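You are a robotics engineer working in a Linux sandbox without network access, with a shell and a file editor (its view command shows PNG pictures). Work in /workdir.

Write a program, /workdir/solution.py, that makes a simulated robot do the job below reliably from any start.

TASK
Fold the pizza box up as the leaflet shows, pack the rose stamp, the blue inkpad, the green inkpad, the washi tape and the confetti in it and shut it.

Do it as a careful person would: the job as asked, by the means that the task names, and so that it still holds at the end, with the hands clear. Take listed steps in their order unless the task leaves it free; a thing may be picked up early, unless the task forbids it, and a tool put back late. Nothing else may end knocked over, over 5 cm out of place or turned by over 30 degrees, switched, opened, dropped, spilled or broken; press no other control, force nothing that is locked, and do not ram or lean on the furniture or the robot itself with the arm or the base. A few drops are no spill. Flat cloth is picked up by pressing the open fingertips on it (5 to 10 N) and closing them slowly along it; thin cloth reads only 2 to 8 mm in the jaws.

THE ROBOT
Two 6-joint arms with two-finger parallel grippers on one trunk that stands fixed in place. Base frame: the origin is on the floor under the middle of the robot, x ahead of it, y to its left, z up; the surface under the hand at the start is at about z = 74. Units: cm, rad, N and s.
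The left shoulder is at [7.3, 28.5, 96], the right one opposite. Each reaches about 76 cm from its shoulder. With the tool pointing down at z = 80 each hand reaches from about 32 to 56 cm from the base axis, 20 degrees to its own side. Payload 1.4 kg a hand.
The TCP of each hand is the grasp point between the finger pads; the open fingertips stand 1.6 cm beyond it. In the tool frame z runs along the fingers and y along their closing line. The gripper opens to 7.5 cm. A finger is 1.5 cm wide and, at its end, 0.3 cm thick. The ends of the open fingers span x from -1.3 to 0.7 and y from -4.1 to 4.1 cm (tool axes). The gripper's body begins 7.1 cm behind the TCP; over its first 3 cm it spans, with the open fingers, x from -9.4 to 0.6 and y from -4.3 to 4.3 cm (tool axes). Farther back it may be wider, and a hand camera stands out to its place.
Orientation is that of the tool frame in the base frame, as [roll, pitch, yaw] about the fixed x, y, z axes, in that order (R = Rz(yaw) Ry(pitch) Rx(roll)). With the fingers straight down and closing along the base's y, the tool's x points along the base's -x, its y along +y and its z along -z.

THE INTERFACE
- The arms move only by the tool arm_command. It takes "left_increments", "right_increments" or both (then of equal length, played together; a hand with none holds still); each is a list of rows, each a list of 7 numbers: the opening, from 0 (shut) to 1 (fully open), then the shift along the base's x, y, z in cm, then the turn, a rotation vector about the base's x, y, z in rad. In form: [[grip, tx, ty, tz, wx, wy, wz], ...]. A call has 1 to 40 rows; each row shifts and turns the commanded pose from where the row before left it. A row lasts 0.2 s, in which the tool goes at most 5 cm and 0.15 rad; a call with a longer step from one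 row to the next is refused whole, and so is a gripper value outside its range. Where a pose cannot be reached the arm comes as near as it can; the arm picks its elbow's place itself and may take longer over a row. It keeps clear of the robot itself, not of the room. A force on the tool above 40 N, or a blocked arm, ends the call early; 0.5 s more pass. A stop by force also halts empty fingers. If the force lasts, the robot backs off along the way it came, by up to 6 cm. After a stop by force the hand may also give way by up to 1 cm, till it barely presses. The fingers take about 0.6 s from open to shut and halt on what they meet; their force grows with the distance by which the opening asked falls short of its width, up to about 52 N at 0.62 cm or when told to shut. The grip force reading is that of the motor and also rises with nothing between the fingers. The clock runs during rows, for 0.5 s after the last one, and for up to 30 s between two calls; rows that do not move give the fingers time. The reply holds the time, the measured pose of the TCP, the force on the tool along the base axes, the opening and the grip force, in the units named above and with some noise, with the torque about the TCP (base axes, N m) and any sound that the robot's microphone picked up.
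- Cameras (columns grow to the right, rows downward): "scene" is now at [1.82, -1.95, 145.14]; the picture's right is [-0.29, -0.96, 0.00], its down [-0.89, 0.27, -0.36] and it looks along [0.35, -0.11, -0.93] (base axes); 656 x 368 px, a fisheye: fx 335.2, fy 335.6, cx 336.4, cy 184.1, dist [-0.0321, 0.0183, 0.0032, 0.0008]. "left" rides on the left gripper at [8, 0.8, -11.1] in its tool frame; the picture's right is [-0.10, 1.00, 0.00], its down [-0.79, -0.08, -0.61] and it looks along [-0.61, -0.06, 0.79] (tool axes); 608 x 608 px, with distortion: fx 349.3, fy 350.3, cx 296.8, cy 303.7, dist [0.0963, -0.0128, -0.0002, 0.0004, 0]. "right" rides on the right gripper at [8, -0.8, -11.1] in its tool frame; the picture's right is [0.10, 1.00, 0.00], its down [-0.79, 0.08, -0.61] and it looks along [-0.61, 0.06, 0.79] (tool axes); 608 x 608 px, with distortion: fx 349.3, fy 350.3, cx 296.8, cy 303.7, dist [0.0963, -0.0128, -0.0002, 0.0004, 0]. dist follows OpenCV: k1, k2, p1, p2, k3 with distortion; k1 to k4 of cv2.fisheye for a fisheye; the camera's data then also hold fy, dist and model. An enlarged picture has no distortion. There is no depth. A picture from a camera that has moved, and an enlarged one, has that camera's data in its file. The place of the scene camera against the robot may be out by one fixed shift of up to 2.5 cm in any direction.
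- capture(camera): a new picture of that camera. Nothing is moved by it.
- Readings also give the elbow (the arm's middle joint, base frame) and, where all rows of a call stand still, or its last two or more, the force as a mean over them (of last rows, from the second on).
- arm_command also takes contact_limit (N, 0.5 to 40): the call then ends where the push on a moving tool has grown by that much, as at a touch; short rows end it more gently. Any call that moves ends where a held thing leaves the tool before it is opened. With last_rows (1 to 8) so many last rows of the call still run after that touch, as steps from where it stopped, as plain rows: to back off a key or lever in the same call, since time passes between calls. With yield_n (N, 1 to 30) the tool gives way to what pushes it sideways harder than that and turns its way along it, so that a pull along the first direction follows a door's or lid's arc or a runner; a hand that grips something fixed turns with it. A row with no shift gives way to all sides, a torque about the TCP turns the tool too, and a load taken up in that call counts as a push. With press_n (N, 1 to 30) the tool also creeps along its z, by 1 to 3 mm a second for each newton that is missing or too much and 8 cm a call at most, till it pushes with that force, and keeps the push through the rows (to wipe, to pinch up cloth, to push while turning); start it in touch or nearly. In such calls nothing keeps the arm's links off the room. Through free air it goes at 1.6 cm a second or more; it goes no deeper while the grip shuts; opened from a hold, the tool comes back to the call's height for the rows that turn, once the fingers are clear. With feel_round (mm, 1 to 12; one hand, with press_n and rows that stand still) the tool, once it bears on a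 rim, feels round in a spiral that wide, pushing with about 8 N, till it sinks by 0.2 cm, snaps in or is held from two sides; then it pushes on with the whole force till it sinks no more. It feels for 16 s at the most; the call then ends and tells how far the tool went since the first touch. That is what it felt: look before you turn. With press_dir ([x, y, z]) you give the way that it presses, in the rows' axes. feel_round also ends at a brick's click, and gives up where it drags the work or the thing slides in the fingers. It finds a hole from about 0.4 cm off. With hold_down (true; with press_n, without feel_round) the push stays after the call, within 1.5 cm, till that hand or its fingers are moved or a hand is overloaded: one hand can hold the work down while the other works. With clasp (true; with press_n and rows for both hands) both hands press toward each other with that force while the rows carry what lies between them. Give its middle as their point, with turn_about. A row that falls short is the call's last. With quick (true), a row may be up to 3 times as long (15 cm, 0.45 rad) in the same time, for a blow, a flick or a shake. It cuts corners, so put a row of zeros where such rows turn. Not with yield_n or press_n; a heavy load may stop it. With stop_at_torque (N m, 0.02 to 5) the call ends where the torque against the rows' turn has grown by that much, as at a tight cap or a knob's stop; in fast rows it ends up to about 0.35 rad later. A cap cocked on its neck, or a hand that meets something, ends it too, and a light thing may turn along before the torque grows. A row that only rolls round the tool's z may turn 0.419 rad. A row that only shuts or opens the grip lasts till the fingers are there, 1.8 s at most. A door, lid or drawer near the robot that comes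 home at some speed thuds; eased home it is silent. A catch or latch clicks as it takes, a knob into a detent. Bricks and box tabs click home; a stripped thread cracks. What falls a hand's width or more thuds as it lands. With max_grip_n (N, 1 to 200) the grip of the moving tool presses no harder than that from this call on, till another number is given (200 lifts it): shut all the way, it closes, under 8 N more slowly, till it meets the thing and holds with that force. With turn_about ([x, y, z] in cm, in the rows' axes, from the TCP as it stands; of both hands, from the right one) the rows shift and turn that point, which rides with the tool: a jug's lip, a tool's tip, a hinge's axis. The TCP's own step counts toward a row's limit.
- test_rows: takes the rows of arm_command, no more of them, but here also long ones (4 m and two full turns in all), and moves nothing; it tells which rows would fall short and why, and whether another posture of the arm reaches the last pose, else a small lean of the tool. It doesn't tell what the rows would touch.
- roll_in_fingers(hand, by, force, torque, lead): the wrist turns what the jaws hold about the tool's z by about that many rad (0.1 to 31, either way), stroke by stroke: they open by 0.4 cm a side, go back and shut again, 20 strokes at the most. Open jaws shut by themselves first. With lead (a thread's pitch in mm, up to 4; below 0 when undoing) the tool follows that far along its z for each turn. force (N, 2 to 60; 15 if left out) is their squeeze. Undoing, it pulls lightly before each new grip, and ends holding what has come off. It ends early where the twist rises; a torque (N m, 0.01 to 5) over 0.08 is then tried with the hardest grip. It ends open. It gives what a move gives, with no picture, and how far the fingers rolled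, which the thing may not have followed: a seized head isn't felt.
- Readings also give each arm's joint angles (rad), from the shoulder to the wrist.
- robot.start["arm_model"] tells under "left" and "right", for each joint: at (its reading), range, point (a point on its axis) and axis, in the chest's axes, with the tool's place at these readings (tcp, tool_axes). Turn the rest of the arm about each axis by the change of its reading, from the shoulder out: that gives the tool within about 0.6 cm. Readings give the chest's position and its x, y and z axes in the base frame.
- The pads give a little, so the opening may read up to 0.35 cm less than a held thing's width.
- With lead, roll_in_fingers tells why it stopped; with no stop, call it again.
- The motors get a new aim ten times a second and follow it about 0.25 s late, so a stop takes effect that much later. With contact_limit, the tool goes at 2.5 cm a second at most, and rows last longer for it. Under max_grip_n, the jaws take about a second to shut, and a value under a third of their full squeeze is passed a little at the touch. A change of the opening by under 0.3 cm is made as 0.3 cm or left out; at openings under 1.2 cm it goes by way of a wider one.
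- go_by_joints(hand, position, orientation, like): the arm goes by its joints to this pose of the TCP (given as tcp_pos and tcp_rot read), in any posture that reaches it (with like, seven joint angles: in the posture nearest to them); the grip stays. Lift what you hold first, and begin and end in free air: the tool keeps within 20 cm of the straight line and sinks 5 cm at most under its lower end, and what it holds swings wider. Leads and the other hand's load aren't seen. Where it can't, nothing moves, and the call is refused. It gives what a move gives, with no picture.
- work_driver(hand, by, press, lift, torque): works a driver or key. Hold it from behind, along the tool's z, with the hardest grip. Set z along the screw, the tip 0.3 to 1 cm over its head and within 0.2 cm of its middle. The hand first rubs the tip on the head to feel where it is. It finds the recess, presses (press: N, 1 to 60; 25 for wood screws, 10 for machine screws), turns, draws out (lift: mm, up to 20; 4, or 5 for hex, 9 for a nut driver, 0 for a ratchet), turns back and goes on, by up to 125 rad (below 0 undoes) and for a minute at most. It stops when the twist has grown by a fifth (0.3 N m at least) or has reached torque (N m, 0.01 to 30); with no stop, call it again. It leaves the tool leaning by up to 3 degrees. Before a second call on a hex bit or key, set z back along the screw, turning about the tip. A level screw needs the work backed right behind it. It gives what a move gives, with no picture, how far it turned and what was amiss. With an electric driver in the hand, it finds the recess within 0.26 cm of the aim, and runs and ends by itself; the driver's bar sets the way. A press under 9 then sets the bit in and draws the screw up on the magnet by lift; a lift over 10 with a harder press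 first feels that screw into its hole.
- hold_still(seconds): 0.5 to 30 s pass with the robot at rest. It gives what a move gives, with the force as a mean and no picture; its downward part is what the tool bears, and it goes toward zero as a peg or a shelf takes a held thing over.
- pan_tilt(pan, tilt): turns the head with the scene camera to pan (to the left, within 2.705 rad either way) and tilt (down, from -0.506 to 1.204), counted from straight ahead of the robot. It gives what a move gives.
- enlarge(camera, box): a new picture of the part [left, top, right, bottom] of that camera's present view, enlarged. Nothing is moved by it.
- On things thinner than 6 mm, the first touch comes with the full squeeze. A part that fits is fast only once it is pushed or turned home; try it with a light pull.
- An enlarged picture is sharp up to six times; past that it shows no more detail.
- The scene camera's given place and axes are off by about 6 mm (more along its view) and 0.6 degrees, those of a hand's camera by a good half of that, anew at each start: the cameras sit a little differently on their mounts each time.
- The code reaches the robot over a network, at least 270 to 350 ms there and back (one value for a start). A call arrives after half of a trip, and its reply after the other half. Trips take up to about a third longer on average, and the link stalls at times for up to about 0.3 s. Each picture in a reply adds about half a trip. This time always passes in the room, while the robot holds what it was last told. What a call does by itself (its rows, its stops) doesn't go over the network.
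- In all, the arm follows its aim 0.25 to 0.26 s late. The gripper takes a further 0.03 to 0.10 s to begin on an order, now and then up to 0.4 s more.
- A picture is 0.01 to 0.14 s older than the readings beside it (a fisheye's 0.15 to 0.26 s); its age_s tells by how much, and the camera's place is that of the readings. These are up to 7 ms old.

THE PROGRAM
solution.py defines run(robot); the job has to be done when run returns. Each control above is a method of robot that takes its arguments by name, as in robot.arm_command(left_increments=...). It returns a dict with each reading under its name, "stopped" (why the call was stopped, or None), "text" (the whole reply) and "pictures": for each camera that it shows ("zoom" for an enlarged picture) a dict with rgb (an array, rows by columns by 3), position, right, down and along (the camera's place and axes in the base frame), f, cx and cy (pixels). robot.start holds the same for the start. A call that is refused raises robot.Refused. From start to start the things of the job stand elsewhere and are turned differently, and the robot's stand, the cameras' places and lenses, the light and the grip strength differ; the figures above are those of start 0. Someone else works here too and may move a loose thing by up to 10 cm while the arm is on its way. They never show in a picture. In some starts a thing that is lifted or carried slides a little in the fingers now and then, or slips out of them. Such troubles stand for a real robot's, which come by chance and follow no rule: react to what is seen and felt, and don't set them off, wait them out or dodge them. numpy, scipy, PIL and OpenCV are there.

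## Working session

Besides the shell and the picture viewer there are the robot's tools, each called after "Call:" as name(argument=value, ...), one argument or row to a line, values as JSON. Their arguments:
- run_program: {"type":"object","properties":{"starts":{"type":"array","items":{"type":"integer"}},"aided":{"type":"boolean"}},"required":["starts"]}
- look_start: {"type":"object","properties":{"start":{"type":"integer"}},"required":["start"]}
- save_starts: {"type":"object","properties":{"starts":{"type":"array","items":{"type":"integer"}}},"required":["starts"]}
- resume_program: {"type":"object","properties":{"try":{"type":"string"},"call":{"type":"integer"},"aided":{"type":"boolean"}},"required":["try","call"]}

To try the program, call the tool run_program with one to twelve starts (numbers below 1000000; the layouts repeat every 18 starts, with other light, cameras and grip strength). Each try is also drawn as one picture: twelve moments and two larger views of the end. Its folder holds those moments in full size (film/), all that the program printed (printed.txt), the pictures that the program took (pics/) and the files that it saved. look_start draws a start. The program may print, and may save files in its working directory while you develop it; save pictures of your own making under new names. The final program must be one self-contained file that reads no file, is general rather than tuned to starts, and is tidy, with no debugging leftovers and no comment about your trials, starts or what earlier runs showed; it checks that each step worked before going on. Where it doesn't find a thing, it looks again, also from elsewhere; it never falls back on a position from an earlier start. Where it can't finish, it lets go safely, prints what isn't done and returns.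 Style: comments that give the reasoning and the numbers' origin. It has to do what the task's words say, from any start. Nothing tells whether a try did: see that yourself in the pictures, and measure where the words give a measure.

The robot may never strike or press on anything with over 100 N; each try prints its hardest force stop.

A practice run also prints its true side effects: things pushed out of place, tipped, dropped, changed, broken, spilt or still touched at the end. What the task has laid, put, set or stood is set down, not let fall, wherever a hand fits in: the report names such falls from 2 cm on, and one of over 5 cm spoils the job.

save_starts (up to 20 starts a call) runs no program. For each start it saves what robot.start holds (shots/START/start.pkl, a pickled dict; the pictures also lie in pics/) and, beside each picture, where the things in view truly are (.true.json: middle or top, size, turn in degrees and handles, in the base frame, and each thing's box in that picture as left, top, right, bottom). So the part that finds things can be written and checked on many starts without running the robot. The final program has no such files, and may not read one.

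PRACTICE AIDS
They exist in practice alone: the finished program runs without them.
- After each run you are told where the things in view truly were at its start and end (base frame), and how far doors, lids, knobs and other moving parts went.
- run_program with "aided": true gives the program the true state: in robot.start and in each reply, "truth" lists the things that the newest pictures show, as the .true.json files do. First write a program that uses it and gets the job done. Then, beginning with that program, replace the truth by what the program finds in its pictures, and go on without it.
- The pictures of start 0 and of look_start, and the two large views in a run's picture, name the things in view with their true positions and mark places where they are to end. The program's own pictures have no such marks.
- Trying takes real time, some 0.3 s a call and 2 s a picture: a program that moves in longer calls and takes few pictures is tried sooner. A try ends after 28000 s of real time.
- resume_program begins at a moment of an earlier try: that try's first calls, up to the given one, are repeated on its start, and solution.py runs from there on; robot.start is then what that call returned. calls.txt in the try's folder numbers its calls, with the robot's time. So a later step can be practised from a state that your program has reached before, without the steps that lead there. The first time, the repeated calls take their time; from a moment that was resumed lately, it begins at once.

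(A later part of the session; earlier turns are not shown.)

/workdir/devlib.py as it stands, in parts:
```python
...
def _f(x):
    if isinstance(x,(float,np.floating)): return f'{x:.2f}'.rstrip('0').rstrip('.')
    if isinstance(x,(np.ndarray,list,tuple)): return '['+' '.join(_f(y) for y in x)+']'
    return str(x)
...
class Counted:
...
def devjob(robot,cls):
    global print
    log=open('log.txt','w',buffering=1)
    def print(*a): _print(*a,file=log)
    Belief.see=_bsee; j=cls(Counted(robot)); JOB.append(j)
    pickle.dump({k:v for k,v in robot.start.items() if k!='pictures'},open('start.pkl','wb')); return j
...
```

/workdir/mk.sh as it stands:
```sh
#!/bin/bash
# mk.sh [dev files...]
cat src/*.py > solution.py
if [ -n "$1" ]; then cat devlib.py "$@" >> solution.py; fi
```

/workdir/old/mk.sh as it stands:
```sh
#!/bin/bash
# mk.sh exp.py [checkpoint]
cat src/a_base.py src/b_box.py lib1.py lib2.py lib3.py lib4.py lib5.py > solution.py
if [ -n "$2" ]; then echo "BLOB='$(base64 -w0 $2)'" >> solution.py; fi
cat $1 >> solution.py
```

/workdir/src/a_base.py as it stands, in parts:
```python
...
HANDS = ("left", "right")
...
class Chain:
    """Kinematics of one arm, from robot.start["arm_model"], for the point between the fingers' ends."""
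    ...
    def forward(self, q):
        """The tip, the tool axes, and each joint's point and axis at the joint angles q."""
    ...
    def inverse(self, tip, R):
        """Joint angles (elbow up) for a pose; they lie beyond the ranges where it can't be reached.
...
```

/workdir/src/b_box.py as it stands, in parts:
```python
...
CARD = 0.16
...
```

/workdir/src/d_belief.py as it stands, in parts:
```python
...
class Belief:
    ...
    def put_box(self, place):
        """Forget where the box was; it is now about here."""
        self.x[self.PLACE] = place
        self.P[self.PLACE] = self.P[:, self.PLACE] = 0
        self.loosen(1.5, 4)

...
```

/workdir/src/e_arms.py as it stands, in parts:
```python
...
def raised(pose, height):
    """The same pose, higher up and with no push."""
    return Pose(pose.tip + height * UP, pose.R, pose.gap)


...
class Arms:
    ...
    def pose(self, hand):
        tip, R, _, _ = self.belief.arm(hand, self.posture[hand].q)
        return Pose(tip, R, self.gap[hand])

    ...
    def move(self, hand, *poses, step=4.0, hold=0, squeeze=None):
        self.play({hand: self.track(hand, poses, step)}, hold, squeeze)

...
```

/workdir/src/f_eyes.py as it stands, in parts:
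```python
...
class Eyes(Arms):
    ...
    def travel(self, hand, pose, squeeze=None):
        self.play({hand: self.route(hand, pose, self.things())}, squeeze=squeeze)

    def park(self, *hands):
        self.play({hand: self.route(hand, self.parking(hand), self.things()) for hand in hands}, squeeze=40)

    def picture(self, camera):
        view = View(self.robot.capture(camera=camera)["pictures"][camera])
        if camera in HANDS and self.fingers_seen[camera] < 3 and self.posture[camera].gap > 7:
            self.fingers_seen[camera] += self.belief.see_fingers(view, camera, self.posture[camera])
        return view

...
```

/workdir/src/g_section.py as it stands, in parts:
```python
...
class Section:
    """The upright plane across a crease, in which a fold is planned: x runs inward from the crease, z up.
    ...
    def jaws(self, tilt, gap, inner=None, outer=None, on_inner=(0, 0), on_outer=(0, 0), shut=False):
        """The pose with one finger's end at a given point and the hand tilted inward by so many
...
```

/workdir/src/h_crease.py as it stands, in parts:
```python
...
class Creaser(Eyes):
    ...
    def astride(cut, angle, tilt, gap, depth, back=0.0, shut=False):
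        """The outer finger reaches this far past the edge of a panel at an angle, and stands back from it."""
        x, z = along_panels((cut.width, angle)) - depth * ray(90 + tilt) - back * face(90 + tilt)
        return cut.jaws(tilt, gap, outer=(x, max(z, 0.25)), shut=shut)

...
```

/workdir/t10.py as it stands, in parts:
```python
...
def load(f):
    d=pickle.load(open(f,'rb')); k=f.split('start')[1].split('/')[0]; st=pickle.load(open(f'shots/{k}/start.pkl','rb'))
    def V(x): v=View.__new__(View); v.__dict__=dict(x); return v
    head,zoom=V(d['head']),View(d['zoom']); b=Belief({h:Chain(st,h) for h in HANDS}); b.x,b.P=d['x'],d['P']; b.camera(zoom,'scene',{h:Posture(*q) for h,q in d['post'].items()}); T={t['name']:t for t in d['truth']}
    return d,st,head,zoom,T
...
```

```bash
cd /workdir; cat src/j_lid.py src/l_run.py
```

```text
# ---------------------------------------------------------------- the lid

def on_lid(wall, lid, far, off=0.0):
    """In the back's section: a point this far along the lid, with the back wall and the lid at these angles."""
    return along_panels((5.14, wall), (far, lid), off=off)


def on_flap(wall, lid, flap, far, off=0.0):
    return along_panels((5.14, wall), (13.2, lid), (far, flap), off=off)


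class Closer(Folder):
    """Raises the back wall and shuts the lid."""

    NEAR_GOODS = (38.5, 6)  # the right hand reaches all over the box's bottom only up to y = 12

    # Back wall, lid and the hand's tilt, up and half way down again. The flap is folded upright at
    # first; then the hand lags behind it, which keeps it clear of the other one.
    LID_WAY = ((2, 0, 5), (12, 3, 8), (28, 5, 14), (45, 6, 20), (65, 6, 25), (85, 6, 28), (65, 6, 20), (45, 6, 10))

    def raise_back(self):
        """Carry the lid up by its flap till the back wall stands; let go, it sinks back half way.

        The lid is kept taut, or its own crease would fold instead; and the tray would rather tip
        up than let the crease break, so the right hand pins its bottom."""
        def carry(lean, wall, lid, tilt, far=2.8, gap=0.0):
            point = on_flap(wall, lid, 90 + tilt - wall - lid, far) + gap / 2 * face(90 + tilt)
            pull = 0 if gap else 1.5
            return Section(self.belief.place, "back", -1, lean).jaws(tilt, gap, inner=point, on_inner=pull * ray(wall + lid))

        def strokes(cut, depth):
            return [carry(cut.lean, *stage) for stage in self.LID_WAY[:6]]

        pinned = self.pin("right", [(0, 0), (0, 2), (-2, 0)], (-90, -110), 15, swept([carry(30, *self.LID_WAY[5])]))
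        styles = [(-1, lean, 0.0, tilt) for tilt in (-25, -15) for lean in (20, 30, 10, 38)]
        cut, depth, _ = self.take_edge("flap", strokes, styles, swept([pinned]))
        self.note("raise", LAST_EASE[0])
        for name, angle in (("back", 35), ("lid", 8), ("flap", 48)):
            self.belief.expect(name, angle, 15)
        self.move("left", *[carry(cut.lean, *stage, cut.width - depth) for stage in self.LID_WAY[:6]], step=2, hold=1)
        self.note("lid up", np.array(self.reply["left_contact_force"]))
        self.move("left", *[carry(cut.lean, *stage, cut.width - depth) for stage in self.LID_WAY[6:]], step=2)
        self.move("left", carry(cut.lean, *self.LID_WAY[-1], 3, 4.5), hold=2)
        self.move("left", carry(cut.lean, *self.LID_WAY[-1], 8, 4.5))
        self.belief.loosen(0.5, 2)
        self.park("left")
        self.take_off("right", pinned)

    def fold_back(self):
        """Raise the back wall. The flap and the wings are creased first, while the table still backs
        the lid; the flap before the wings, for the hand that lifts it would flatten them."""
        for tries in range(6):
            if self.belief.angle("back") > 20:
                return
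            self.crease("flap", 15 if tries else 18)
            for name in ("wingL", "wingR"):
                self.crease(name, 80 if tries else 86, 163)
            self.settle(*self.NEAR_GOODS)
            if self.belief.angle("flap") > 14:
                self.attempt(self.raise_back)
        raise GiveUp("the back wall doesn't come up")

    def hold_front(self):
        """The right hand, lying low, sets one finger on the front wall and the other against it.

        A push on the upright lid would tip the box about its front edge. Only an inward push
        on that wall's top resists it, and the downward one keeps the box from sliding off."""
        def pose(cut, finger, push=(0, 0)):
            return cut.jaws(-62, 1.7, inner=np.array(finger), on_inner=push)

        top = np.array([0.45, 5.33])
        cut, = self.approach("right", "front", lambda cut: [pose(cut, top)], [(1, lean) for lean in (0, 12, -12, 24)], 3)
        self.move("right", pose(cut, top + (-0.5, 0.9)), pose(cut, top + (0.1, 0.6)), step=1)
        self.move("right", pose(cut, top, (0, -5)), step=0.4, hold=2)
        finger = cut.fingers(self.pose("right"), 1.7)[0]
        self.note("held", finger, self.reply["right_contact_force"])
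        if np.abs(finger - top).max() > 0.9:
            raise Trouble("the finger missed the front wall's top")
        self.move("right", pose(cut, finger, (4, -12)), step=0.4, hold=2)
        self.note("held", cut.fingers(self.pose("right"), 1.7)[0], self.reply["right_contact_force"])
        return cut, [pose(cut, finger + off) for off in ((0, 0), (-1, 0.8), (-5, 2))]

    def behind_lid(self, wall, lid, stand_off=0.3):
        """The upper finger is at the lid's outside. Under a low lid there is room only for the shut,
        nearly level jaws; as it rises they open. They push at its far end, which takes least force,
        till it leans over the box."""
        tilt, lean, gap, far = (np.interp(wall + lid, (20, 35, 50, 70, 110, 125), values) for values in (
            (-84, -76, -66, -59, -52, -50), (42, 33, 24, 17, 15, 15), (0, 0, 2, WIDE, WIDE, WIDE),
            (12, 11.8, 11.5, 11.2, 10.3, 6.0)))
        return Section(self.belief.place, "back", -1, lean).jaws(tilt, gap, inner=on_lid(wall, lid, far, -stand_off))

    def behind_wall(self, wall, stand_off=0.3):
        """The shut fingers are at the back wall's outside, just under the lid."""
        return Section(self.belief.place, "back", -1, 15).jaws(-58, 0, inner=along_panels((4.2, wall), off=-stand_off))

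    def on_top(self, lid, force=1.5, behind=0.0, backing=0.0):
        """The upper finger presses on the lid, and the lower one backs the back wall with some force. That
        one comes down at some distance behind the wall, or it would land on the hinge."""
        return Section(self.belief.place, "back", -1, 15).span(
            on_lid(90, lid, 6.4 - 1.2 * behind, -0.3), (-0.04 - behind, 3.9),
            on_inner=force * face(90 + min(lid, 90)), on_outer=(backing, 0))

    def swing_lid(self):
        """While the right hand holds the box, the left one pushes the lid up from behind, and over
        till it bears down on the box and so holds that by itself."""
        front, way_out = self.hold_front()
        holding = self.pose("right").tip
        wall, lid = self.belief.angle("back"), self.belief.angle("lid")
        if lid < 22 or wall < 40:
            ready = self.behind_lid(wall, lid, 1.5)
            way = [self.behind_lid(max(w, wall), max(a, lid)) for w, a in ((35, 0), (47, 3), (64, 6), (80, 10), (90, 20), (90, 35))]
        else:  # pushed on, a lid that has been folded before would put its wings down on the ears
            ready = self.behind_wall(wall, 1.5)
            way = [self.behind_wall(max(w, wall)) for w in (60, 75, 88)]
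            way += [Section(self.belief.place, "back", -1, 15).jaws(-60, gap, outer=(-0.7, 5.3)) for gap in (0, WIDE)]
        way += [self.on_top(50, 1, 1.1), self.on_top(57, 1, 0.8), self.on_top(61)]
        self.travel("left", ready._replace(tip=ready.tip - 5 * ready.R[:, 2]))
        self.move("left", ready, step=2)
        for count, pose in enumerate(way):
            self.move("left", pose, step=1.7)
            self.note("swing", Section(self.belief.place, "back").fingers(self.pose("left"), self.gap["left"]), self.reply["left_contact_force"])
            if np.linalg.norm(self.pose("right").tip - holding) > 0.8:
                self.move("left", *way[count::-1], ready, step=1.7)
                self.move("right", *way_out, step=2)
                raise Trouble("the box gives way under the hand that holds it")
        self.move("right", *way_out, step=2)

    def at_front(self, x, z, push=0.0):
        """The right hand's shut fingers, at this point of the front's section."""
        return Section(self.belief.place, "front").jaws(-48, 0, inner=np.array([x, z]), on_inner=(push, 0))

    def hold_ajar(self, lag):
        """Bring the lid to 60 degrees, as the right hand sees it; beyond 69 the flap's edge no longer
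        passes over the front wall. Gives the degrees by which the lid trails the soft left arm.

        The lower finger is brought up against the wall, lest the box slide once it has been seen."""
        belief = self.belief
        for _ in range(4):
            self.play({"left": self.track("left", [self.on_top(60 + lag, backing=2)], 1),
                       "right": self.track("right", [self.at_front(-5.5, 13.5)], 3)}, hold=2)
            for name, angle, doubt in (("back", 89, 2), ("lid", 60, 10), ("flap", 48, 10)):
                belief.expect(name, angle, doubt)
            belief.loosen(0.3, 1)
            self.look("right", 0.38)  # the edges inside lie in the dark
            short = 60 - belief.angle("lid")
            self.note("watch", lag, [self.belief.angle(n) for n in ("back", "lid", "flap")], self.belief.place, Section(belief.place, "back").fingers(self.pose("left"), self.gap["left"]))
            lag = np.clip(lag + short, -8, 25)
            if abs(short) < 3:
                break
        return lag

    def bend_flap(self, more):
        """Bend the flap in with the right hand. To clear the front wall takes 95 degrees; it is bent
        only some 10 farther, or it would lose its spring."""
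        wall, lid, flap = (self.belief.angle(name) for name in ("back", "lid", "flap"))

        def guide(lid, flap, push, stand_off=0.35):
            x, z = on_flap(wall, lid, flap, 3.2, -stand_off)
            return self.at_front(14.12 - x, z, push)

        self.move("right", guide(lid, flap - 8, 0, 3), guide(lid, flap, 0, 1.2), step=2)
        self.move("right", guide(lid, 70, 0.7), guide(lid + 2, 85, 1.4), guide(64, 103, 2, 0.35 - more), step=0.7, hold=1)
        self.note("guide", Section(self.belief.place, "front").fingers(self.pose("right"), 0)[0])

    def lower_lid(self, lag, more):
        """Lower the lid while the right hand keeps the flap's edge behind the front wall."""
        for lid, x, z, push in ((64, 1.7, 7.5, 2.2), (69, 1.6, 6.9, 2.2), (76, 1.4, 6.4, 2.2), (82, 0.65, 6.2, 1)):
            self.play({"left": self.track("left", [self.on_top(lid + lag, backing=push)], 0.5),
                       "right": self.track("right", [self.at_front(x + more, z, push)], 0.5)}, hold=1)
            self.note("tuck", lid, Section(self.belief.place, "front").fingers(self.pose("right"), 0)[0], Section(self.belief.place, "back").fingers(self.pose("left"), self.gap["left"]))
        self.move("right", self.at_front(-2, 6.5), self.at_front(-7, 9), step=2)

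    def flap_sticks_out(self):
        """Whether card hides from the head the table just ahead of the front wall, as a flap that missed would."""
        points = np.array([in_box(self.belief.place, u, -8.2) for u in np.arange(-2, 6, 0.5)])
        view = self.close_up(self.belief.shape().points())
        self.belief.camera(view, "scene", self.posture)
        x, y = np.clip(view.project(points), 0, view.size - 1).astype(int).T
        self.note("red", np.median(redness(view.rgb[y, x].astype(float))))
        return np.median(redness(view.rgb[y, x].astype(float))) > 0.27

    def press_lid(self):
        """Press the lid down till it is level with the walls. False if it stays 1.4 cm or more
        higher under the finger, as it does with the flap's edge caught on the front wall."""
        for force in (0.5, 2, 3.5, 5, 7):
            self.move("left", self.on_top(88, force), step=0.5, hold=2)
            high = Section(self.belief.place, "back").fingers(self.pose("left"), self.gap["left"])[0][1] - 5.3
            self.note("pressed", force, high)
            if high < 0.25 or (force > 1 and high > 1.4):
                break
        return high < 1.4

    def shut_lid(self):
        """The flap must not be creased to a right angle, for only its spring against the inner wall
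        keeps the lid down. It would land on the front wall, so it is tucked in on the way."""
        lid = self.belief.angle("back") + self.belief.angle("lid") - 90
        flap_out = lid < 66
        self.belief.loosen(0.7, 2)
        if flap_out:
            self.swing_lid()
        else:
            self.hover("left", lambda: raised(self.on_top(lid, 0, 1), 6))
            self.move("left", self.on_top(lid, 0, 1), self.on_top(lid), step=1)
            self.travel("right", self.at_front(-7, 9))
        lag = 0.0
        for more in (0, 0.15, 0.3, 0.45, 0.6, 0.6):
            if flap_out:
                lag = self.hold_ajar(lag)
                self.bend_flap(more)
            elif self.press_lid():
                break
            self.lower_lid(lag, more)
            flap_out = self.flap_sticks_out()
        down, plane = self.on_top(90, 0), Section(self.belief.place, "back").plane
        self.move("left", *[down._replace(tip=down.tip + way @ plane) for way in np.array([(-0.7, 2), (-0.7, 6), (-6, 12)])], step=2)

    # Back wall, lid and flap: shut, and as they spring back from one stage or another of the shutting.
    LID_STATES = ((88, 92, 92), (87, 75, 92), (50, 47, 55), (50, 25, 43), (45, 3, 43), (28, 0, 43))

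    def is_shut(self):
        """Look at the box, whose lid may have come to rest in any way."""
        self.inspect(*[dict(zip(("back", "lid", "flap"), state)) for state in self.LID_STATES])
        self.note("lid is", self.belief.angles[4:7])
        return self.belief.angle("back") + self.belief.angle("lid") > 174 and not self.flap_sticks_out()




# ---------------------------------------------------------------- the job

class Job(Packer):
    """The steps in the leaflet's order. Each does what is still missing, so it can be begun anew."""

    def find_blank(self):
        self.survey(swing=180)
        self.get_bearings()
        self.survey()

    def fold_sides(self):
        for name in self.sides_by_reach(self.belief.place[0]):
            self.crease(name, 78)

    def fold_ears(self):
        for name in ("earBL", "earBR", "earFL", "earFR"):
            self.fold_ear(name)

    def shut(self):
        """Shut the lid; where that fails, see first that the goods still lie as they should."""
        for _ in range(5):
            try:
                self.shut_lid()
            except Trouble as trouble:
                self.recover(trouble)
            if self.is_shut():
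                return
            if self.belief.angle("back") < 75:
                self.pack()
                self.settle(*self.NEAR_GOODS)
        raise GiveUp("the lid doesn't stay shut")

    def see_through(self, step):
        for tries in range(4):
            try:
                if tries:
                    self.survey()
                return step()
            except Trouble as trouble:
                self.recover(trouble)
        raise GiveUp("the trouble keeps coming back")


def run(robot):
    job = Job(robot)
    steps = {"finding the box": job.find_blank, "the side walls": job.fold_sides, "the ears": job.fold_ears,
             "the front wall": job.fold_front, "the wings, flap and back wall": job.fold_back,
             "packing": job.pack, "shutting the lid": job.shut}
    for count, step in enumerate(steps.values()):
        try:
            job.see_through(step)
        except GiveUp as reason:
            job.let_go()
            print(f"{reason}; not done: {', '.join(list(steps)[count:])}")
            return
    print("the box is folded, packed and shut")
```

```bash
cd /workdir; cat src/k_goods.py
```

```text
# ---------------------------------------------------------------- the goods

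# Sizes in cm: width, height, how far down from the top its colour reaches, and the hole of a ring.
# Its colour is a direction from white (degrees, give or take) and a range of distances in the plane
# of log(red / green) and log(blue / green), with the table's colour taken as grey.
Good = namedtuple("Good", "name square width height coloured hole hue give strength")
GOODS = (
    Good("rose stamp", True, 4.0, 2.0, 2.0, 0.0, -59, 19, (0.1, 0.4)),
    Good("blue inkpad", True, 3.2, 1.9, 1.0, 0.0, 122, 26, (0.12, 2.0)),
    Good("green inkpad", True, 3.2, 1.9, 1.0, 0.0, -150, 22, (0.15, 2.0)),
    Good("washi tape", False, 4.2, 1.8, 1.8, 2.7, 17, 15, (0.18, 0.72)),
    Good("confetti", False, 3.6, 2.0, 0.8, 0.0, -83, 16, (0.3, 1.2)),
)
WHITE = 0.08

# Where one of the goods stands: the middle of its underside, and its turn (rad).
Sighting = namedtuple("Sighting", "foot yaw score")


def footprint(good, yaw=0.0, width=None):
    """Points round one of the goods, from its middle."""
    angles = np.arange(24) * math.pi / 12
    ring = np.c_[np.cos(angles), np.sin(angles), np.zeros(24)]
    if good.square:
        ring /= np.abs(ring).max(1, keepdims=True)
    return ring @ turn(yaw * UP).T * (width or good.width) / 2


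def good_points(good, sighting):
    """Points on the top and round the waist of one of the goods."""
    ring = sighting.foot + footprint(good, sighting.yaw)
    top = np.vstack([ring, (ring[::3] + sighting.foot) / 2, sighting.foot]) + good.height * UP
    return np.vstack([top, ring + good.height / 2 * UP])


def likeness(good, tone):
    """From 0 to 1, how much these colours, as shares of the table's, are that of one of the goods."""
    red, green, blue = np.moveaxis(np.log(tone + 0.02), -1, 0)
    tint = (red - green - WHITE + 1j * (blue - green)) * np.exp(-1j * math.radians(good.hue))
    low, high = good.strength
    margins = ((good.give - np.abs(np.angle(tint, deg=True))) / 6, (np.abs(tint) - low) / 0.05, (high - np.abs(tint)) / 0.08)
    return np.clip(0.5 + np.minimum.reduce(margins), 0, 1)


def find_good(good, view, table, shape, middle, reach, cell):
    """Look for one of the goods within some reach of a point on the level on which it may stand.

    The picture is laid flat on the level of its top. The best place is where its outline, with the
    sides that this camera sees, holds most of its colour and has least of it round about."""
    steps = np.arange(-reach - 4, reach + 4.01, cell)
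    top = np.asarray(middle) + good.height * UP
    grid = top + corners(steps, steps, (0,))
    pixels = view.project(grid).reshape(len(steps), -1, 2)
    open_to_view = (shape.hits(view.p, grid).min(1) > -0.3) & (table.lookup(table.inside, grid) > 1)
    shown = view.shows(pixels) & open_to_view.reshape(len(steps), -1)
    flat = cv2.remap(cv2.GaussianBlur(view.rgb, (0, 0), 0.8), pixels.astype(np.float32), None, cv2.INTER_LINEAR)
    like = (likeness(good, flat / table.colour(view)) * shown).astype(np.float32)
    half = int(4 / cell)

    def stencil(points):
        rays = points - view.p
        level = (view.p + rays * (top[2] - view.p[2]) / rays[:, 2:] - top)[:, 1::-1] / cell + half
        hull = cv2.convexHull(np.round(8 * level + 3.5).astype(np.int32))
        return cv2.resize(cv2.fillConvexPoly(np.zeros((16 * half + 8,) * 2, np.float32), hull, 1), (2 * half + 1,) * 2,
                          interpolation=cv2.INTER_AREA)

    def prism(yaw, width):
        ring = top + footprint(good, yaw, width)
        return stencil(np.vstack([ring, ring - good.coloured * UP]))

    def mean_in(mask):
        """What is hidden counts for nothing, but a glimpse can't stand for the whole."""
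        seen = cv2.filter2D(shown.astype(np.float32), -1, mask, borderType=cv2.BORDER_CONSTANT)
        return cv2.filter2D(like, -1, mask, borderType=cv2.BORDER_CONSTANT) / np.maximum(seen, 0.7 * mask.sum())

    best = Sighting(None, 0.0, -np.inf)
    for yaw in np.radians(np.arange(0, 90, 30 * cell)) if good.square else [0.0]:
        body = prism(yaw, good.width) - (stencil(top + footprint(good, 0, good.hole)) if good.hole else 0)
        score = (mean_in(body) - mean_in(prism(yaw, good.width + 1.4) - body))[half:-half, half:-half]
        row, column = np.unravel_index(score.argmax(), score.shape)
        if score.max() > best.score:
            best = Sighting(middle + np.array([steps[half + row], steps[half + column], 0]), yaw, float(score.max()))
    return best


class Packer(Closer):
    """Sets the goods down in the box, side by side."""

    # For each of the goods: its place (u, v), and whether the jaws close along u there. So laid out
    # they are 1 cm or more apart and from the wings and flap, and each has room for the fingers.
    BERTHS = dict(zip(GOODS, ((-0.3, 3.0, True), (-4.9, 2.5, False), (-4.9, -2.3, False), (0.6, -2.4, True), (4.8, 1.2, False))))
    CARRY = 6.8  # the walls are 5.2 cm high
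    FOUND = 0.3  # the goods score 0.5 to 0.95, the pink shirt and all else under 0.25

    def __init__(self, robot):
        super().__init__(robot)
        self.stock = {}

    def in_frame(self, points):
        """The u and v of these points."""
        return ((points - in_box(self.belief.place, 0, 0)) @ turn(self.belief.place[2] * UP))[..., :2]

    def is_inside(self, points, margin=0.0):
        """Whether all these points lie over the box's bottom, so far from its side walls and front."""
        u, v = self.in_frame(np.atleast_2d(points)).T
        return (np.abs(u) < 8.05 - margin).all() and (v > margin - 6.4).all() and (v < 7).all()

    def on_floor(self, point):
        """The point under another on the box's bottom, on the tray or on the table."""
        on_tray = self.table.lookup(self.table.free, [point])[0] < -1
        return np.array([*point[:2], TABLE + (CARD if self.is_inside(point) else TRAY_FLOOR if on_tray else 0)])

    def sight(self, good, view, near, reach):
        """Find one of the goods roughly, then to a millimetre; None if it isn't there."""
        shape = self.belief.shape()
        rough = find_good(good, view, self.table, shape, self.on_floor(near), reach, CELL)
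        found = find_good(good, view, self.table, shape, self.on_floor(rough.foot), 1.2, 0.1)
        return found if found.score > self.FOUND else None

    def take_stock(self):
        """Look from the head for all the goods, and then more closely."""
        self.inspect()
        view, middle = self.overview(), np.array([45.0, 0, TABLE])
        rough = {good: find_good(good, view, self.table, self.belief.shape(), middle, 42, CELL) for good in GOODS}
        rough = {good: found.foot for good, found in rough.items() if found.score > self.FOUND - 0.1}
        view = self.close_up(np.vstack([foot + corners((-8, 8), (-8, 8), (0,)) for foot in [middle, *rough.values()]]))
        self.belief.camera(view, "scene", self.posture)
        self.stock = {good: found for good, foot in rough.items() if (found := self.sight(good, view, foot, 1))}
        self.note("stock", *[(good.name[:5], found.foot[:2], found.score) for good, found in self.stock.items()])

    def seek(self, good):
        """The box may hide a thing from the head, so the hands look round it and into it."""
        for hand, roll in (("right", 0), ("left", 0), ("right", 70), ("left", -70), ("right", -70), ("left", 70)):
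            self.look_round(hand, roll)
            view = self.picture(hand)
            self.belief.camera(view, hand, self.posture)
            found = self.sight(good, view, in_box(self.belief.place, 0, 0), 30)
            self.park(hand)
            if found:
                self.stock[good] = found
                return
        raise Trouble(f"the {good.name} is not to be seen")

    def is_packed(self, good, margin):
        found = self.stock.get(good)
        return found is not None and self.is_inside(found.foot + footprint(good, found.yaw), margin)

    @staticmethod
    def beside(foot, heading, lean, gap, height=0.4):
        """The fingers' ends are on both sides of a thing, so far over its foot. The camera's side
        points to a heading (rad), and the hand leans that way."""
        camera = turn(heading * UP)[:, 0]
        tip = foot + (height + 0.6 * abs(sin(lean))) * UP - 0.6 * sin(lean) * camera
        return Pose(tip, axes(-cos(lean) * UP - sin(lean) * camera, camera), gap)

    def plan(self, good):
        """The hand and its lean, its heading at the pick, and its place (u, v) and heading in the box."""
        place, found = self.belief.place, self.stock[good]
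        others = np.vstack([NOTHING] + [good_points(*entry) for entry in self.stock.items() if entry[0] != good])
        card = self.belief.shape().points()
        near = np.vstack([others, card[card[:, 2] > TABLE + 1.5]])
        self.clutter = self.table.points[self.table.points[:, 2] > TABLE + 3]

        def ease(hand, foot, heading, lean, slack):
            pose = self.beside(foot, heading, lean, good.width + slack)
            return min(self.ease(hand, [pose, raised(pose, self.CARRY)]), clearance(*pose[:3], near) / 5)

        @lru_cache(maxsize=None)
        def pick(hand, lean):
            headings = found.yaw + np.radians(np.arange(0, 360, 90 if good.square else 30))
            return max((ease(hand, found.foot, heading, lean, 2), heading) for heading in headings)

        def free(spot):
            ring = in_box(place, *spot) + footprint(good, place[2], good.width + 1)
            polygon = ring[:, :2].astype(np.float32)
            return self.is_inside(ring, 0.5) and all(cv2.pointPolygonTest(polygon, tuple(p), False) < 0 for p in others[:, :2])

        *berth, along_u = self.BERTHS[good]
        spots = sorted(berth + corners(*[np.arange(-15, 16) * 0.7] * 2, (0,))[:, :2], key=lambda s: np.linalg.norm(s - berth))
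        ways = ((90, -90), (0, 180))[::1 if along_u else -1]
        hands = ("right", "left") if self.belief.angle("lid") < 22 else ("right",)  # the left can't cross a raised lid
        options = [(hand, lean, spot, math.radians(heading)) for headings in ways for spot in list(filter(free, spots))[:20] or [berth]
                   for lean in (0, -12, 12, -24, 24, -32, 32) for hand in hands for heading in headings]
        hand, lean, spot, heading = first_good(options, lambda o: min(
            pick(*o[:2])[0] / 2, ease(o[0], in_box(place, *o[2], CARD), place[2] + o[3], o[1], 0.8)), 0.04)
        self.clutter = np.vstack([self.clutter, others])
        self.note("plan", good.name, hand, lean, spot, math.degrees(heading), pick(hand, lean), LAST_EASE[0])
        return hand, lean, pick(hand, lean)[1], spot, heading

    def pick_up(self, good, hand, lean, heading):
        """Look at one of the goods from just above, feel for the level on which it stands, and lift it."""
        def pose(found, gap, height):
            spin = (found.yaw - heading + math.pi / 4) % (math.pi / 2) - math.pi / 4 if good.square else 0
            return self.beside(found.foot, heading + spin, lean, gap, height)

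        def sight():
            view.p, view.R = camera
            self.belief.camera(view, hand, postures)
            found = self.sight(good, view, self.stock[good].foot, 4)
            if found is None or np.linalg.norm(found.foot - self.stock[good].foot) > 3:
                raise Trouble(f"the {good.name} is no longer where it was")
            self.note("sight", found.foot - self.stock[good].foot, math.degrees(found.yaw), found.score)
            return found

        wide = good.width + 2
        self.travel(hand, pose(self.stock[good], WIDE, 6), squeeze=40)
        self.trim(hand)
        view = self.picture(hand)
        camera, postures = (view.p, view.R), dict(self.posture)
        found = sight()
        self.move(hand, pose(found, wide, 3.4), step=2)
        self.land(hand, pose(found, wide, 0)._replace(force=-4 * UP))
        self.move(hand, pose(found, wide, 0.5))
        found = sight()  # the same picture tells more now that its height is known
        self.move(hand, pose(found, wide, 0.4), hold=1)
        gap = self.grip(hand, 0, 15, hold=6)
        self.note("grip", gap)
        if gap < 1.5:
            raise Trouble(f"the jaws missed the {good.name}")
        self.carrying = True
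        self.move(hand, pose(found, 0, 1.4), pose(found, 0, 0.4 + self.CARRY), step=2)

    def put_down(self, good, hand, lean, spot, heading):
        """Carry the thing over the walls, lower it till the bottom bears it and only then let go."""
        def pose(gap, height):
            return self.beside(in_box(self.belief.place, *spot, CARD), self.belief.place[2] + heading, lean, gap, height)

        self.hover(hand, lambda: pose(0, 0.4 + self.CARRY), squeeze=15)
        width = self.posture[hand].gap
        if width < 1.5:
            raise Trouble(f"the {good.name} has slipped out")
        self.move(hand, pose(0, 1.6), step=1.5)
        self.move(hand, pose(0, 0.4)._replace(force=-2 * UP), step=0.4, hold=1)
        off = self.pose(hand).tip - pose(0, 0.4).tip
        self.note("down", off, width)
        if off[2] > 1.2:
            raise Trouble(f"the {good.name} has come down on something")
        self.carrying = False
        self.move(hand, pose(0, 0.3 + off[2]))
        self.move(hand, pose(width + 0.9, 0.3 + off[2]), hold=4)
        self.move(hand, pose(width + 0.9, 0.4 + self.CARRY), step=2)
        self.belief.loosen(0.3, 1)

    def pack(self):
        """Pack the goods in their order, looking each time at where they all are."""
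        self.map_table()
        tries = dict.fromkeys(GOODS, 0)
        while True:
            self.take_stock()
            # One that lies in the way of a wing or the flap is moved, but that isn't worth many tries.
            good = next((good for good in GOODS if not self.is_packed(good, 0.5 if tries[good] < 3 else -0.5)), None)
            if good is None:
                self.clutter = self.table.points
                return
            tries[good] += 1
            if tries[good] > 8:
                raise GiveUp(f"the {good.name} can't be packed")
            try:
                self.settle(*self.NEAR_GOODS)
                if good not in self.stock:
                    self.seek(good)
                hand, lean, heading, *berth = self.plan(good)
                self.pick_up(good, hand, lean, heading)
                self.put_down(good, hand, lean, *berth)
            except Trouble as trouble:
                self.carrying = False
                self.recover(trouble)
```

```bash
cd /workdir; ls runs | tail -12; grep -v "see#" runs/084_start14/log.txt | head -75 | cut -c1-260; ls runs/084_start14 | grep -v -E "^see|^ck" 
```

```text
079_start13
080_start13
081_start13
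082_start13
083_start13
084_start0
084_start1
084_start10
084_start14
084_start8
085_start1
086_start1
0/0 ===== find_blank |  [32.3 19.2 -8] z74.1
48/26 ===== fold_sides | sideR=-0 sideL=-0 [32.3 19.2 -8] z74.1
48/26 angle sideR 0.05 | sideR=-0 sideL=-0 [32.3 19.2 -8] z74.1
48/26 style sideR [1 0 0 40] 0.38 | sideR=-0 sideL=-0 [32.3 19.2 -8] z74.1
58/30 touch [-0.19 0.23 0.06] | sideR=-0 sideL=-0 [32.3 19.2 -8] z74.1
66/32 lift 6.4 [[1 -0.1] [-5.4 -0.31]] 40 0 | sideR=0 sideL=-0 [32.8 19.1 -8] z74.1
68/33 lifted 5.28 | sideR=7 sideL=-0 [32.9 19.1 -8] z74.1
74/37 angle sideR 6.91 | sideR=7 sideL=-0 [32.9 19.1 -8] z74.1
74/37 style sideR [1 0 0 40] 0.4 | sideR=7 sideL=-0 [32.9 19.1 -8] z74.1
82/41 touch [-0.37 0.19 0.04] | sideR=7 sideL=-0 [32.9 19.1 -8] z74.1
91/43 lift 6.17 [[0.84 -0.13] [-5.32 -0.34]] 40 0 | sideR=7 sideL=-0 [33.3 19.1 -8] z74.1
93/44 lifted 5.12 | sideR=10 sideL=0 [32.9 19.2 -8] z74.1
99/48 angle sideR 10.32 | sideR=10 sideL=0 [33 19.2 -8] z74.1
99/48 style sideR [1 0 0 40] 0.4 | sideR=10 sideL=0 [33 19.2 -8] z74.1
108/52 touch [-0.39 0.16 -0.01] | sideR=10 sideL=0 [33 19.2 -8] z74.1
116/54 lift 6.17 [[0.92 -0.1] [-5.24 -0.32]] 40 0 | sideR=10 sideL=0 [33.3 19.1 -8] z74.1
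  STOP in move:960 < lift:1348 < crease:1452 < fold_sides:2243 rows 7 tip [42.6 18.81 75.82] z [0.48 -0.07 -0.88] F [0.4, 0.1, -0.3] q [0.24 0.42 2.43 -0.26 1.61 1.65] call 55 []
trying again: stopped in row 7 (left hand): the force on the tool passed its limit at 40 N (the readings are from after the stop); the commanded pose is now the measured one
124/59 angle sideR 15.26 | sideR=10 sideL=0 [32.9 19.3 -8] z74.1
124/59 style sideR [1 0 0 40] 0.4 | sideR=10 sideL=0 [32.9 19.3 -8] z74.1
132/63 touch [-0.7 0.26 0.06] | sideR=16 sideL=0 [32.9 19.3 -8] z74.1
140/65 lift 5.64 [[0.58 -0.2] [-5.06 -0.43]] 40 0 | sideR=16 sideL=0 [33.2 19.2 -8] z74.1
143/66 lifted 4.62 | sideR=55 sideL=0 [32.5 19.5 -8] z74.1
149/70 angle sideR 19.59 | sideR=55 sideL=0 [32.5 19.4 -8] z74.1
149/70 settle [31.93 20.33 -0.12] 261.65 [37.5 22 -0.04] 5.65 | sideR=55 sideL=0 [32.5 19.4 -8] z74.1
149/70 style sideR [1 0 0 -20 -20] 0.15 | sideR=55 sideL=0 [32.5 19.4 -8] z74.1
160/74 pinch 0.17 -20 [-20] 0 | sideR=67 sideL=0 [31.7 19.7 -9] z74.3
169/79 settle [35.35 22.22 -0.07] 11.88 [37.5 22 -0.04] 5.65 | sideR=67 sideL=1 [36 21.2 -5] z74.1
169/79 style sideR [1 0 0 -20 -20] 0.13 | sideR=67 sideL=1 [36 21.2 -5] z74.1
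178/83 pinch 0.17 -20 [-20] 0 | sideR=66 sideL=1 [35.4 21.4 -6] z74.4
186/88 style sideR [1 0 0 -20 38] 0.12 | sideR=66 sideL=1 [36.2 21.4 -5] z74.1
196/92 pinch 0.17 -20 [38] 0 | sideR=67 sideL=1 [35.5 21.5 -6] z74.3
199/93 bent | sideR=126 sideL=1 [35.9 21.5 -5] z74.3
208/98 angle sideR 63.31 | sideR=126 sideL=1 [35.9 21.4 -6] z74.1
208/98 settle [35.21 22.35 -0.08] 12 [37.5 22 -0.04] 5.65 | sideR=126 sideL=1 [35.9 21.4 -6] z74.1
208/98 style sideR [1 0 0 -12 -12] 0.38 | sideR=126 sideL=1 [35.9 21.4 -6] z74.1
218/102 pinch 0.17 -12 [-12] 0 | sideR=77 sideL=1 [35.5 21.5 -6] z74.1
226/107 style sideR [1 0 0] 0.43 | sideR=77 sideL=1 [37.7 21 -5] z74.1
234/111 touch [-0.42 0.27 -0.18] | sideR=64 sideL=1 [37.5 21 -5] z74.1
239/114 nip 4.46 150 5 0 | sideR=138 sideL=1 [37.4 21.2 -5] z74.1
246/118 angle sideR 75.22 | sideR=138 sideL=1 [37.3 21.1 -5] z74.1
246/118 style sideR [1 0 0] 0.45 | sideR=138 sideL=1 [37.3 21.1 -5] z74.1
254/122 touch [-0.46 0.2 -0.12] | sideR=76 sideL=1 [37.3 21.2 -5] z74.1
259/125 nip 5.27 153 6 0 | sideR=141 sideL=1 [37.3 21.2 -5] z74.1
266/129 angle sideR 80.36 | sideR=141 sideL=1 [37.2 21.2 -5] z74.1
266/129 angle sideL 0.04 | sideR=141 sideL=1 [37.2 21.2 -5] z74.1
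266/129 settle [36.53 22.2 -0.07] 14.55 [39 21.25 0.04] 6.4 | sideR=141 sideL=1 [37.2 21.2 -5] z74.1
266/129 style sideR [1 0 0 -12 -12] 0.36 | sideR=141 sideL=1 [37.2 21.2 -5] z74.1
275/133 pinch 0.17 -12 [-12] 0 | sideR=78 sideL=1 [37.3 21.2 -6] z74.1
283/138 style sideL [1 0 0 40] 0.34 | sideR=78 sideL=1 [39.6 20.3 1] z74.1
293/142 touch [-0.26 -0.31 0.02] | sideR=78 sideL=1 [39.6 20.3 1] z74.1
301/144 lift 6.24 [[0.49 0.01] [-5.75 -0.17]] 40 0 | sideR=78 sideL=1 [39.2 20.3 0] z74.1
303/145 lifted 5.18 | sideR=78 sideL=12 [39.3 20.3 1] z74.1
311/149 angle sideL 12 | sideR=78 sideL=12 [39.3 20.3 1] z74.1
311/149 style sideL [1 0 0 40] 0.34 | sideR=78 sideL=12 [39.3 20.3 1] z74.1
320/153 touch [-0.21 -0.34 -0.02] | sideR=78 sideL=12 [39.3 20.3 1] z74.1
328/155 lift 6.2 [[0.46 -0] [-5.74 -0.17]] 40 0 | sideR=78 sideL=12 [38.8 20.3 1] z74.1
331/156 lifted 5.08 | sideR=77 sideL=54 [39.3 20.3 1] z74.1
339/160 angle sideL 22.7 | sideR=77 sideL=23 [39.3 20.4 1] z74.1
339/160 style sideL [1 0 0 -20 38] 0.12 | sideR=77 sideL=23 [39.3 20.4 1] z74.1
  STOP in move:960 < take_edge:1378 < bend:1401 < crease:1454 rows 6 tip [27.74 20.79 75.06] z [0.34 0.02 -0.94] F [-0.1, -0.3, -0.3] q [0.78 0.22 2.68 -0.06 1.83 -0.82] call 163 []
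trying again: stopped in row 6 (left hand): the force on the tool passed its limit at 40 N (the readings are from after the stop); the commanded pose is now the measured one
355/167 angle sideL 22.9 | sideR=77 sideL=23 [39.4 20.3 1] z74.1
355/167 style sideL [1 0 0 -20 38] 0.12 | sideR=77 sideL=23 [39.4 20.3 1] z74.1
367/171 pinch 0.17 -20 [38] 0 | sideR=77 sideL=67 [40.1 20.1 1] z74.4
370/172 bent | sideR=77 sideL=126 [39.9 20.3 1] z74.2
380/177 angle sideL 64.38 | sideR=77 sideL=64 [39.7 20.4 1] z74.1
380/177 style sideL [1 0 0] 0.54 | sideR=77 sideL=64 [39.7 20.4 1] z74.1
390/181 touch [-0.19 -0.13 0.07] | sideR=77 sideL=64 [39.8 20.4 2] z74.1
395/184 nip 4.51 150 5 0 | sideR=77 sideL=138 [39.6 20.4 1] z74.1
404/188 angle sideL 74.29 | sideR=77 sideL=75 [39.6 20.4 1] z74.1
404/188 style sideL [1 0 0] 0.51 | sideR=77 sideL=75 [39.6 20.4 1] z74.1
413/192 touch [-0.21 -0.17 0.01] | sideR=77 sideL=75 [39.6 20.4 1] z74.1
418/195 nip 5.27 153 6 0 | sideR=77 sideL=140 [39.5 20.4 1] z74.1
427/199 angle sideL 80.03 | sideR=77 sideL=80 [39.5 20.4 1] z74.1
calls.txt
film
film.png
log.txt
pics
printed.txt
snap_end.jpg
solution.py
start.pkl
```

```bash
cd /workdir; cat lib.py; cat runs/084_start14/printed.txt | cut -c1-400 | head -30; python -c "
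import pickle
s=pickle.load(open('runs/084_start14/start.pkl','rb'))
import pprint; pprint.pprint(s['arm_model']['left'])
for t in s['truth']: print({k:v for k,v in t.items() if k in ('name','centre','size','yaw')})
" | cut -c1-200 | head -80
```

```text
import glob as _g
for _p in sorted(_g.glob('/workdir/src/*.py'))+['/workdir/devlib.py']: exec(compile(open(_p).read(),_p,'exec'))
fm=_f
def resee(f,prep=None,share=.55):
    import os
    d=pickle.load(open(f,'rb')); st=pickle.load(open(os.path.dirname(f)+'/start.pkl','rb'))
    b=Belief({h:Chain(st,h) for h in HANDS}); b.x,b.P,b.angles,b.doubt,b.last_posture=d['prior']
    v=View.__new__(View); v.__dict__=dict(d['view']); v.rgb=cv2.imdecode(d['png'],1); v.hidden=np.zeros(v.rgb.shape[:2],np.uint8); v.p,v.R=d['raw']
    if prep: prep(b,d)
    t=time.process_time(); ok=b.see(v,d['camera'],{h:Posture(*q) for h,q in d['post'].items()},share); t=time.process_time()-t
    return ok,b,v,d,{k:round(b.angle(k)-a,1) for k,a in d['angles'].items() if abs(b.angle(k)-a)>2.5},t
{'at': [0.36565, 0.36059, 0.0, 1.50657, 1.2692, 1.56294, 0.36582],
 'axis': [[0.0, 0.0, -1.0],
          [0.3576, 0.9339, 0.0],
          [0.0, 0.0, 0.0],
          [0.3576, 0.9339, 0.0],
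          [0.3576, 0.9339, 0.0],
          [0.9339, -0.3576, 0.0053],
          [-0.0022, 0.0092, 1.0]],
 'point': [[6.0, 30.0, -4.09],
           [7.87, 29.28, 0.0],
           [7.87, 29.28, 0.0],
           [16.57, 25.95, 24.7],
           [40.09, 16.95, 23.29],
           [43.81, 15.52, 15.91],
           [40.13, 16.9, 12.36]],
 'range': [[-2.58309, 3.01942],
           [-1.53589, 2.05949],
           [0.0, 0.0],
           [0.03491, 3.05433],
           [-1.53589, 1.53589],
           [0.03491, 3.10669],
           [-2.05949, 2.05949]],
 'slides': [False, False, False, False, False, False, False],
 'tcp': [35.76, 16.78, -0.75],
 'tool_axes': [[-1.0, -0.0001, -0.0022],
               [0.0, 1.0, -0.0092],
               [0.0022, -0.0092, -1.0]]}
{'name': 'pizza box', 'centre': [32.3, 19.2, 74.1], 'size': [16.2, 14.1, 0.2], 'yaw': -8.0}
{'name': 'rose stamp', 'centre': [38.6, -7.1, 75.4], 'size': [4.0, 4.0, 2.0], 'yaw': -108.0}
{'name': 'pizza box inside', 'size': [13.6, 10.6], 'yaw': -8.0}
{'name': 'blue inkpad', 'centre': [45.4, -9.7, 75.3], 'size': [3.2, 3.2, 1.9], 'yaw': -117.0}
{'name': 'green inkpad', 'centre': [42.5, -16.3, 75.3], 'size': [3.2, 3.2, 1.9], 'yaw': -109.0}
{'name': 'washi tape', 'centre': [35.9, -13.6, 75.3], 'size': [4.2, 4.2, 1.8], 'yaw': -113.0}
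{'name': 'confetti', 'centre': [30.7, -7.4, 75.4], 'size': [3.6, 3.6, 2.0], 'yaw': -113.0}
{'name': 'pizza box right side', 'centre': [42.9, 17.7, 74.1]}
{'name': 'pizza box front wall', 'centre': [30.9, 9.7, 74.1]}
{'name': 'pizza box right front ear', 'centre': [41.5, 8.1, 74.1]}
{'name': 'pizza box wall top', 'centre': [30.5, 6.8, 74.1]}
{'name': 'pizza box back wall', 'centre': [33.7, 28.8, 74.1]}
{'name': 'pizza box right back ear', 'centre': [44.3, 27.2, 74.1]}
{'name': 'pizza box inner wall', 'centre': [30.1, 4.0, 74.1]}
{'name': 'pizza box left side', 'centre': [21.7, 20.8, 74.1]}
{'name': 'gift goods tray', 'centre': [37.3, -10.2, 74.6], 'size': [16.0, 23.0, 1.2], 'yaw': -113.0}
```

```bash
cd /workdir; cat > t18.py <<'E'
from lib import *
st=pickle.load(open('runs/084_start14/start.pkl','rb')); c=Chain(st,'left')
for q in ([0.24,0.42,2.43,-0.26,1.61,1.65],[0.78,0.22,2.68,-0.06,1.83,-0.82]):
    tip,R,p,a=c.forward(np.array(q)); print(tip,R[:,2],R[:,0]); print(p)
for x in (33.3,):
    cut=Section((x,19.1,np.radians(-8)),'sideR',1,0)
    for t in (20,27,33,40):
        po=cut.jaws(t,5.2,inner=(0.9,CARD)); q=c.inverse(po.tip,po.R); tip,R,p,a=c.forward(q); print(t,q,tip); print(p[2:].ravel())
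E
python t18.py; sed -n 50,58p runs/084_start14/calls.txt | cut -c1-300;  sed -n 160,166p runs/084_start14/calls.txt | cut -c1-300; ls runs/084_start14/pics | head -3; ls runs/084_start14/film
```

```text
[43.38 17.07 76.57] [ 0.52 -0.09 -0.85] [-0.15 -0.99  0.01]
[[  6.01  29.99  91.9 ]
 [  7.96  29.51  95.99]
 [ 18.41  26.95 120.09]
 [ 30.84  23.92  98.36]
 [ 37.87  22.19  94.12]
 [ 36.43  22.68  89.05]]
[28.39 18.8  75.41] [ 0.38 -0.02 -0.92] [-0.01  1.   -0.02]
[[  6.01  29.99  91.9 ]
 [  7.43  28.58  95.99]
 [ 11.53  24.53 121.75]
 [ 19.85  16.31  99.4 ]
 [ 24.08  12.11  93.51]
 [ 22.76  14.69  89.08]]
20 [0.22 0.49 2.25 0.06 1.6  1.65] [42.88 17.75 75.05]
[ 20.06  26.84 119.3   34.86  23.53  99.14  40.94  22.17  93.53  38.51  22.81  88.86]
27 [ 0.23  0.45  2.39 -0.17  1.61  1.65] [42.75 17.77 75.34]
[ 19.17  26.96 119.75  31.91  24.03  98.18  38.6   22.49  93.37  36.76  23.06  88.44]
33 [ 0.23  0.44  2.5  -0.37  1.62  1.65] [42.62 17.79 75.58]
[ 18.94  26.94 119.86  29.49  24.45  97.08  36.63  22.77  93.01  35.3   23.26  87.91]
40 [ 0.24  0.47  2.61 -0.63  1.63  1.65] [42.43 17.82 75.83]
[ 19.52  26.7  119.55  26.83  24.93  95.48  34.39  23.09  92.33  33.69  23.49  87.09]
50 103.7 s capture
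51 105.3 s arm_command
52 107.5 s arm_command
53 108.9 s arm_command
54 115.7 s arm_command
55 117.8 s arm_command
56 119.2 s arm_command
57 120.8 s arm_command
58 123.8 s arm_command
160 339.1 s enlarge
161 344.5 s arm_command
162 344.7 s capture
163 347.1 s arm_command
164 348.6 s arm_command
165 350.4 s arm_command
166 355.1 s arm_command
000_left.json
000_left.png
000_right.json
00_0s.png
01_38s.png
02_109s.png
03_178s.png
04_289s.png
05_453s.png
06_709s.png
07_874s.png
08_1076s.png
09_1327s.png
10_1580s.png
11_1739s.png
```

View /workdir/runs/084_start14/film.png

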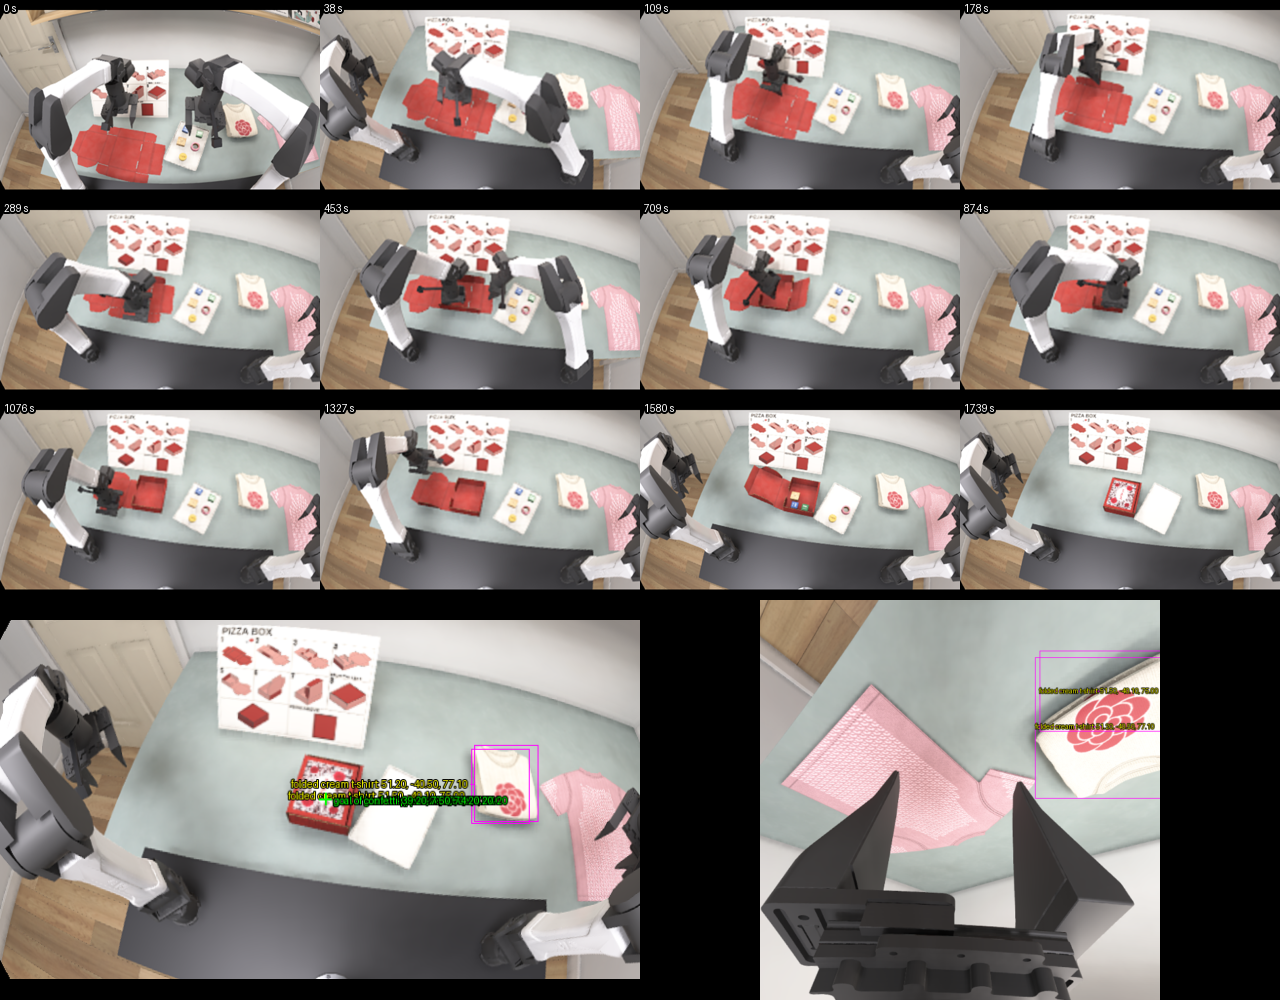

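```bash
cd /workdir; cat > x7.py <<'E'
@guarded
def run(robot):
    j=devjob(robot,Job); rb=robot
    j.belief.put_box((32.3,19.2,-0.14))
    j.park(*HANDS)
    def rep(t): 
        r=j.reply; print(t,_f(j.pose('left').tip),'F',r['left_contact_force'],'T',r['left_torque'],'q',_f(j.posture['left'].q),_f(j.aim['left']-j.posture['left'].q),r['stopped'],[l[:150] for l in r['text'].splitlines() if 'reach' in l or 'clear' in l or 'touch' in l])
    def mv(t,*poses,**k):
        try: j.move('left',*poses,**k)
        except Trouble as e: print('TROUBLE',e)
        rep(t)
    for x in (39.3,38.3,37.3,36.3):
        cut=Section((x,20.3,0.02),'sideL',1,0)
        po=j.astride(cut,23,-20,6,1.7,1)
        j.travel('left',raised(po,6)); rep(f'x{x} hover')
        for h in (4,3,2,1): mv(f'h{h}',raised(po,h),step=1.5)
        mv('up',raised(po,6)); mv('fast',raised(po,1),step=1.5); mv('up',raised(po,6))
    j.picture('scene')
    for x in (33.3,32.3,31.3):
        cut=Section((x,19.1,-0.14),'sideR',1,0)
        P=lambda t: raised(cut.jaws(t,5.2,inner=(0.9,CARD)),2)
        j.travel('left',P(0)); rep(f'x{x}')
        for t in (20,30,35,40): mv(f't{t}',P(t))
        mv('back',P(0)); mv('fast',*[P(t) for t in np.linspace(0,40,5)])
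E
./mk.sh x7.py
```

```text
(no output)
```

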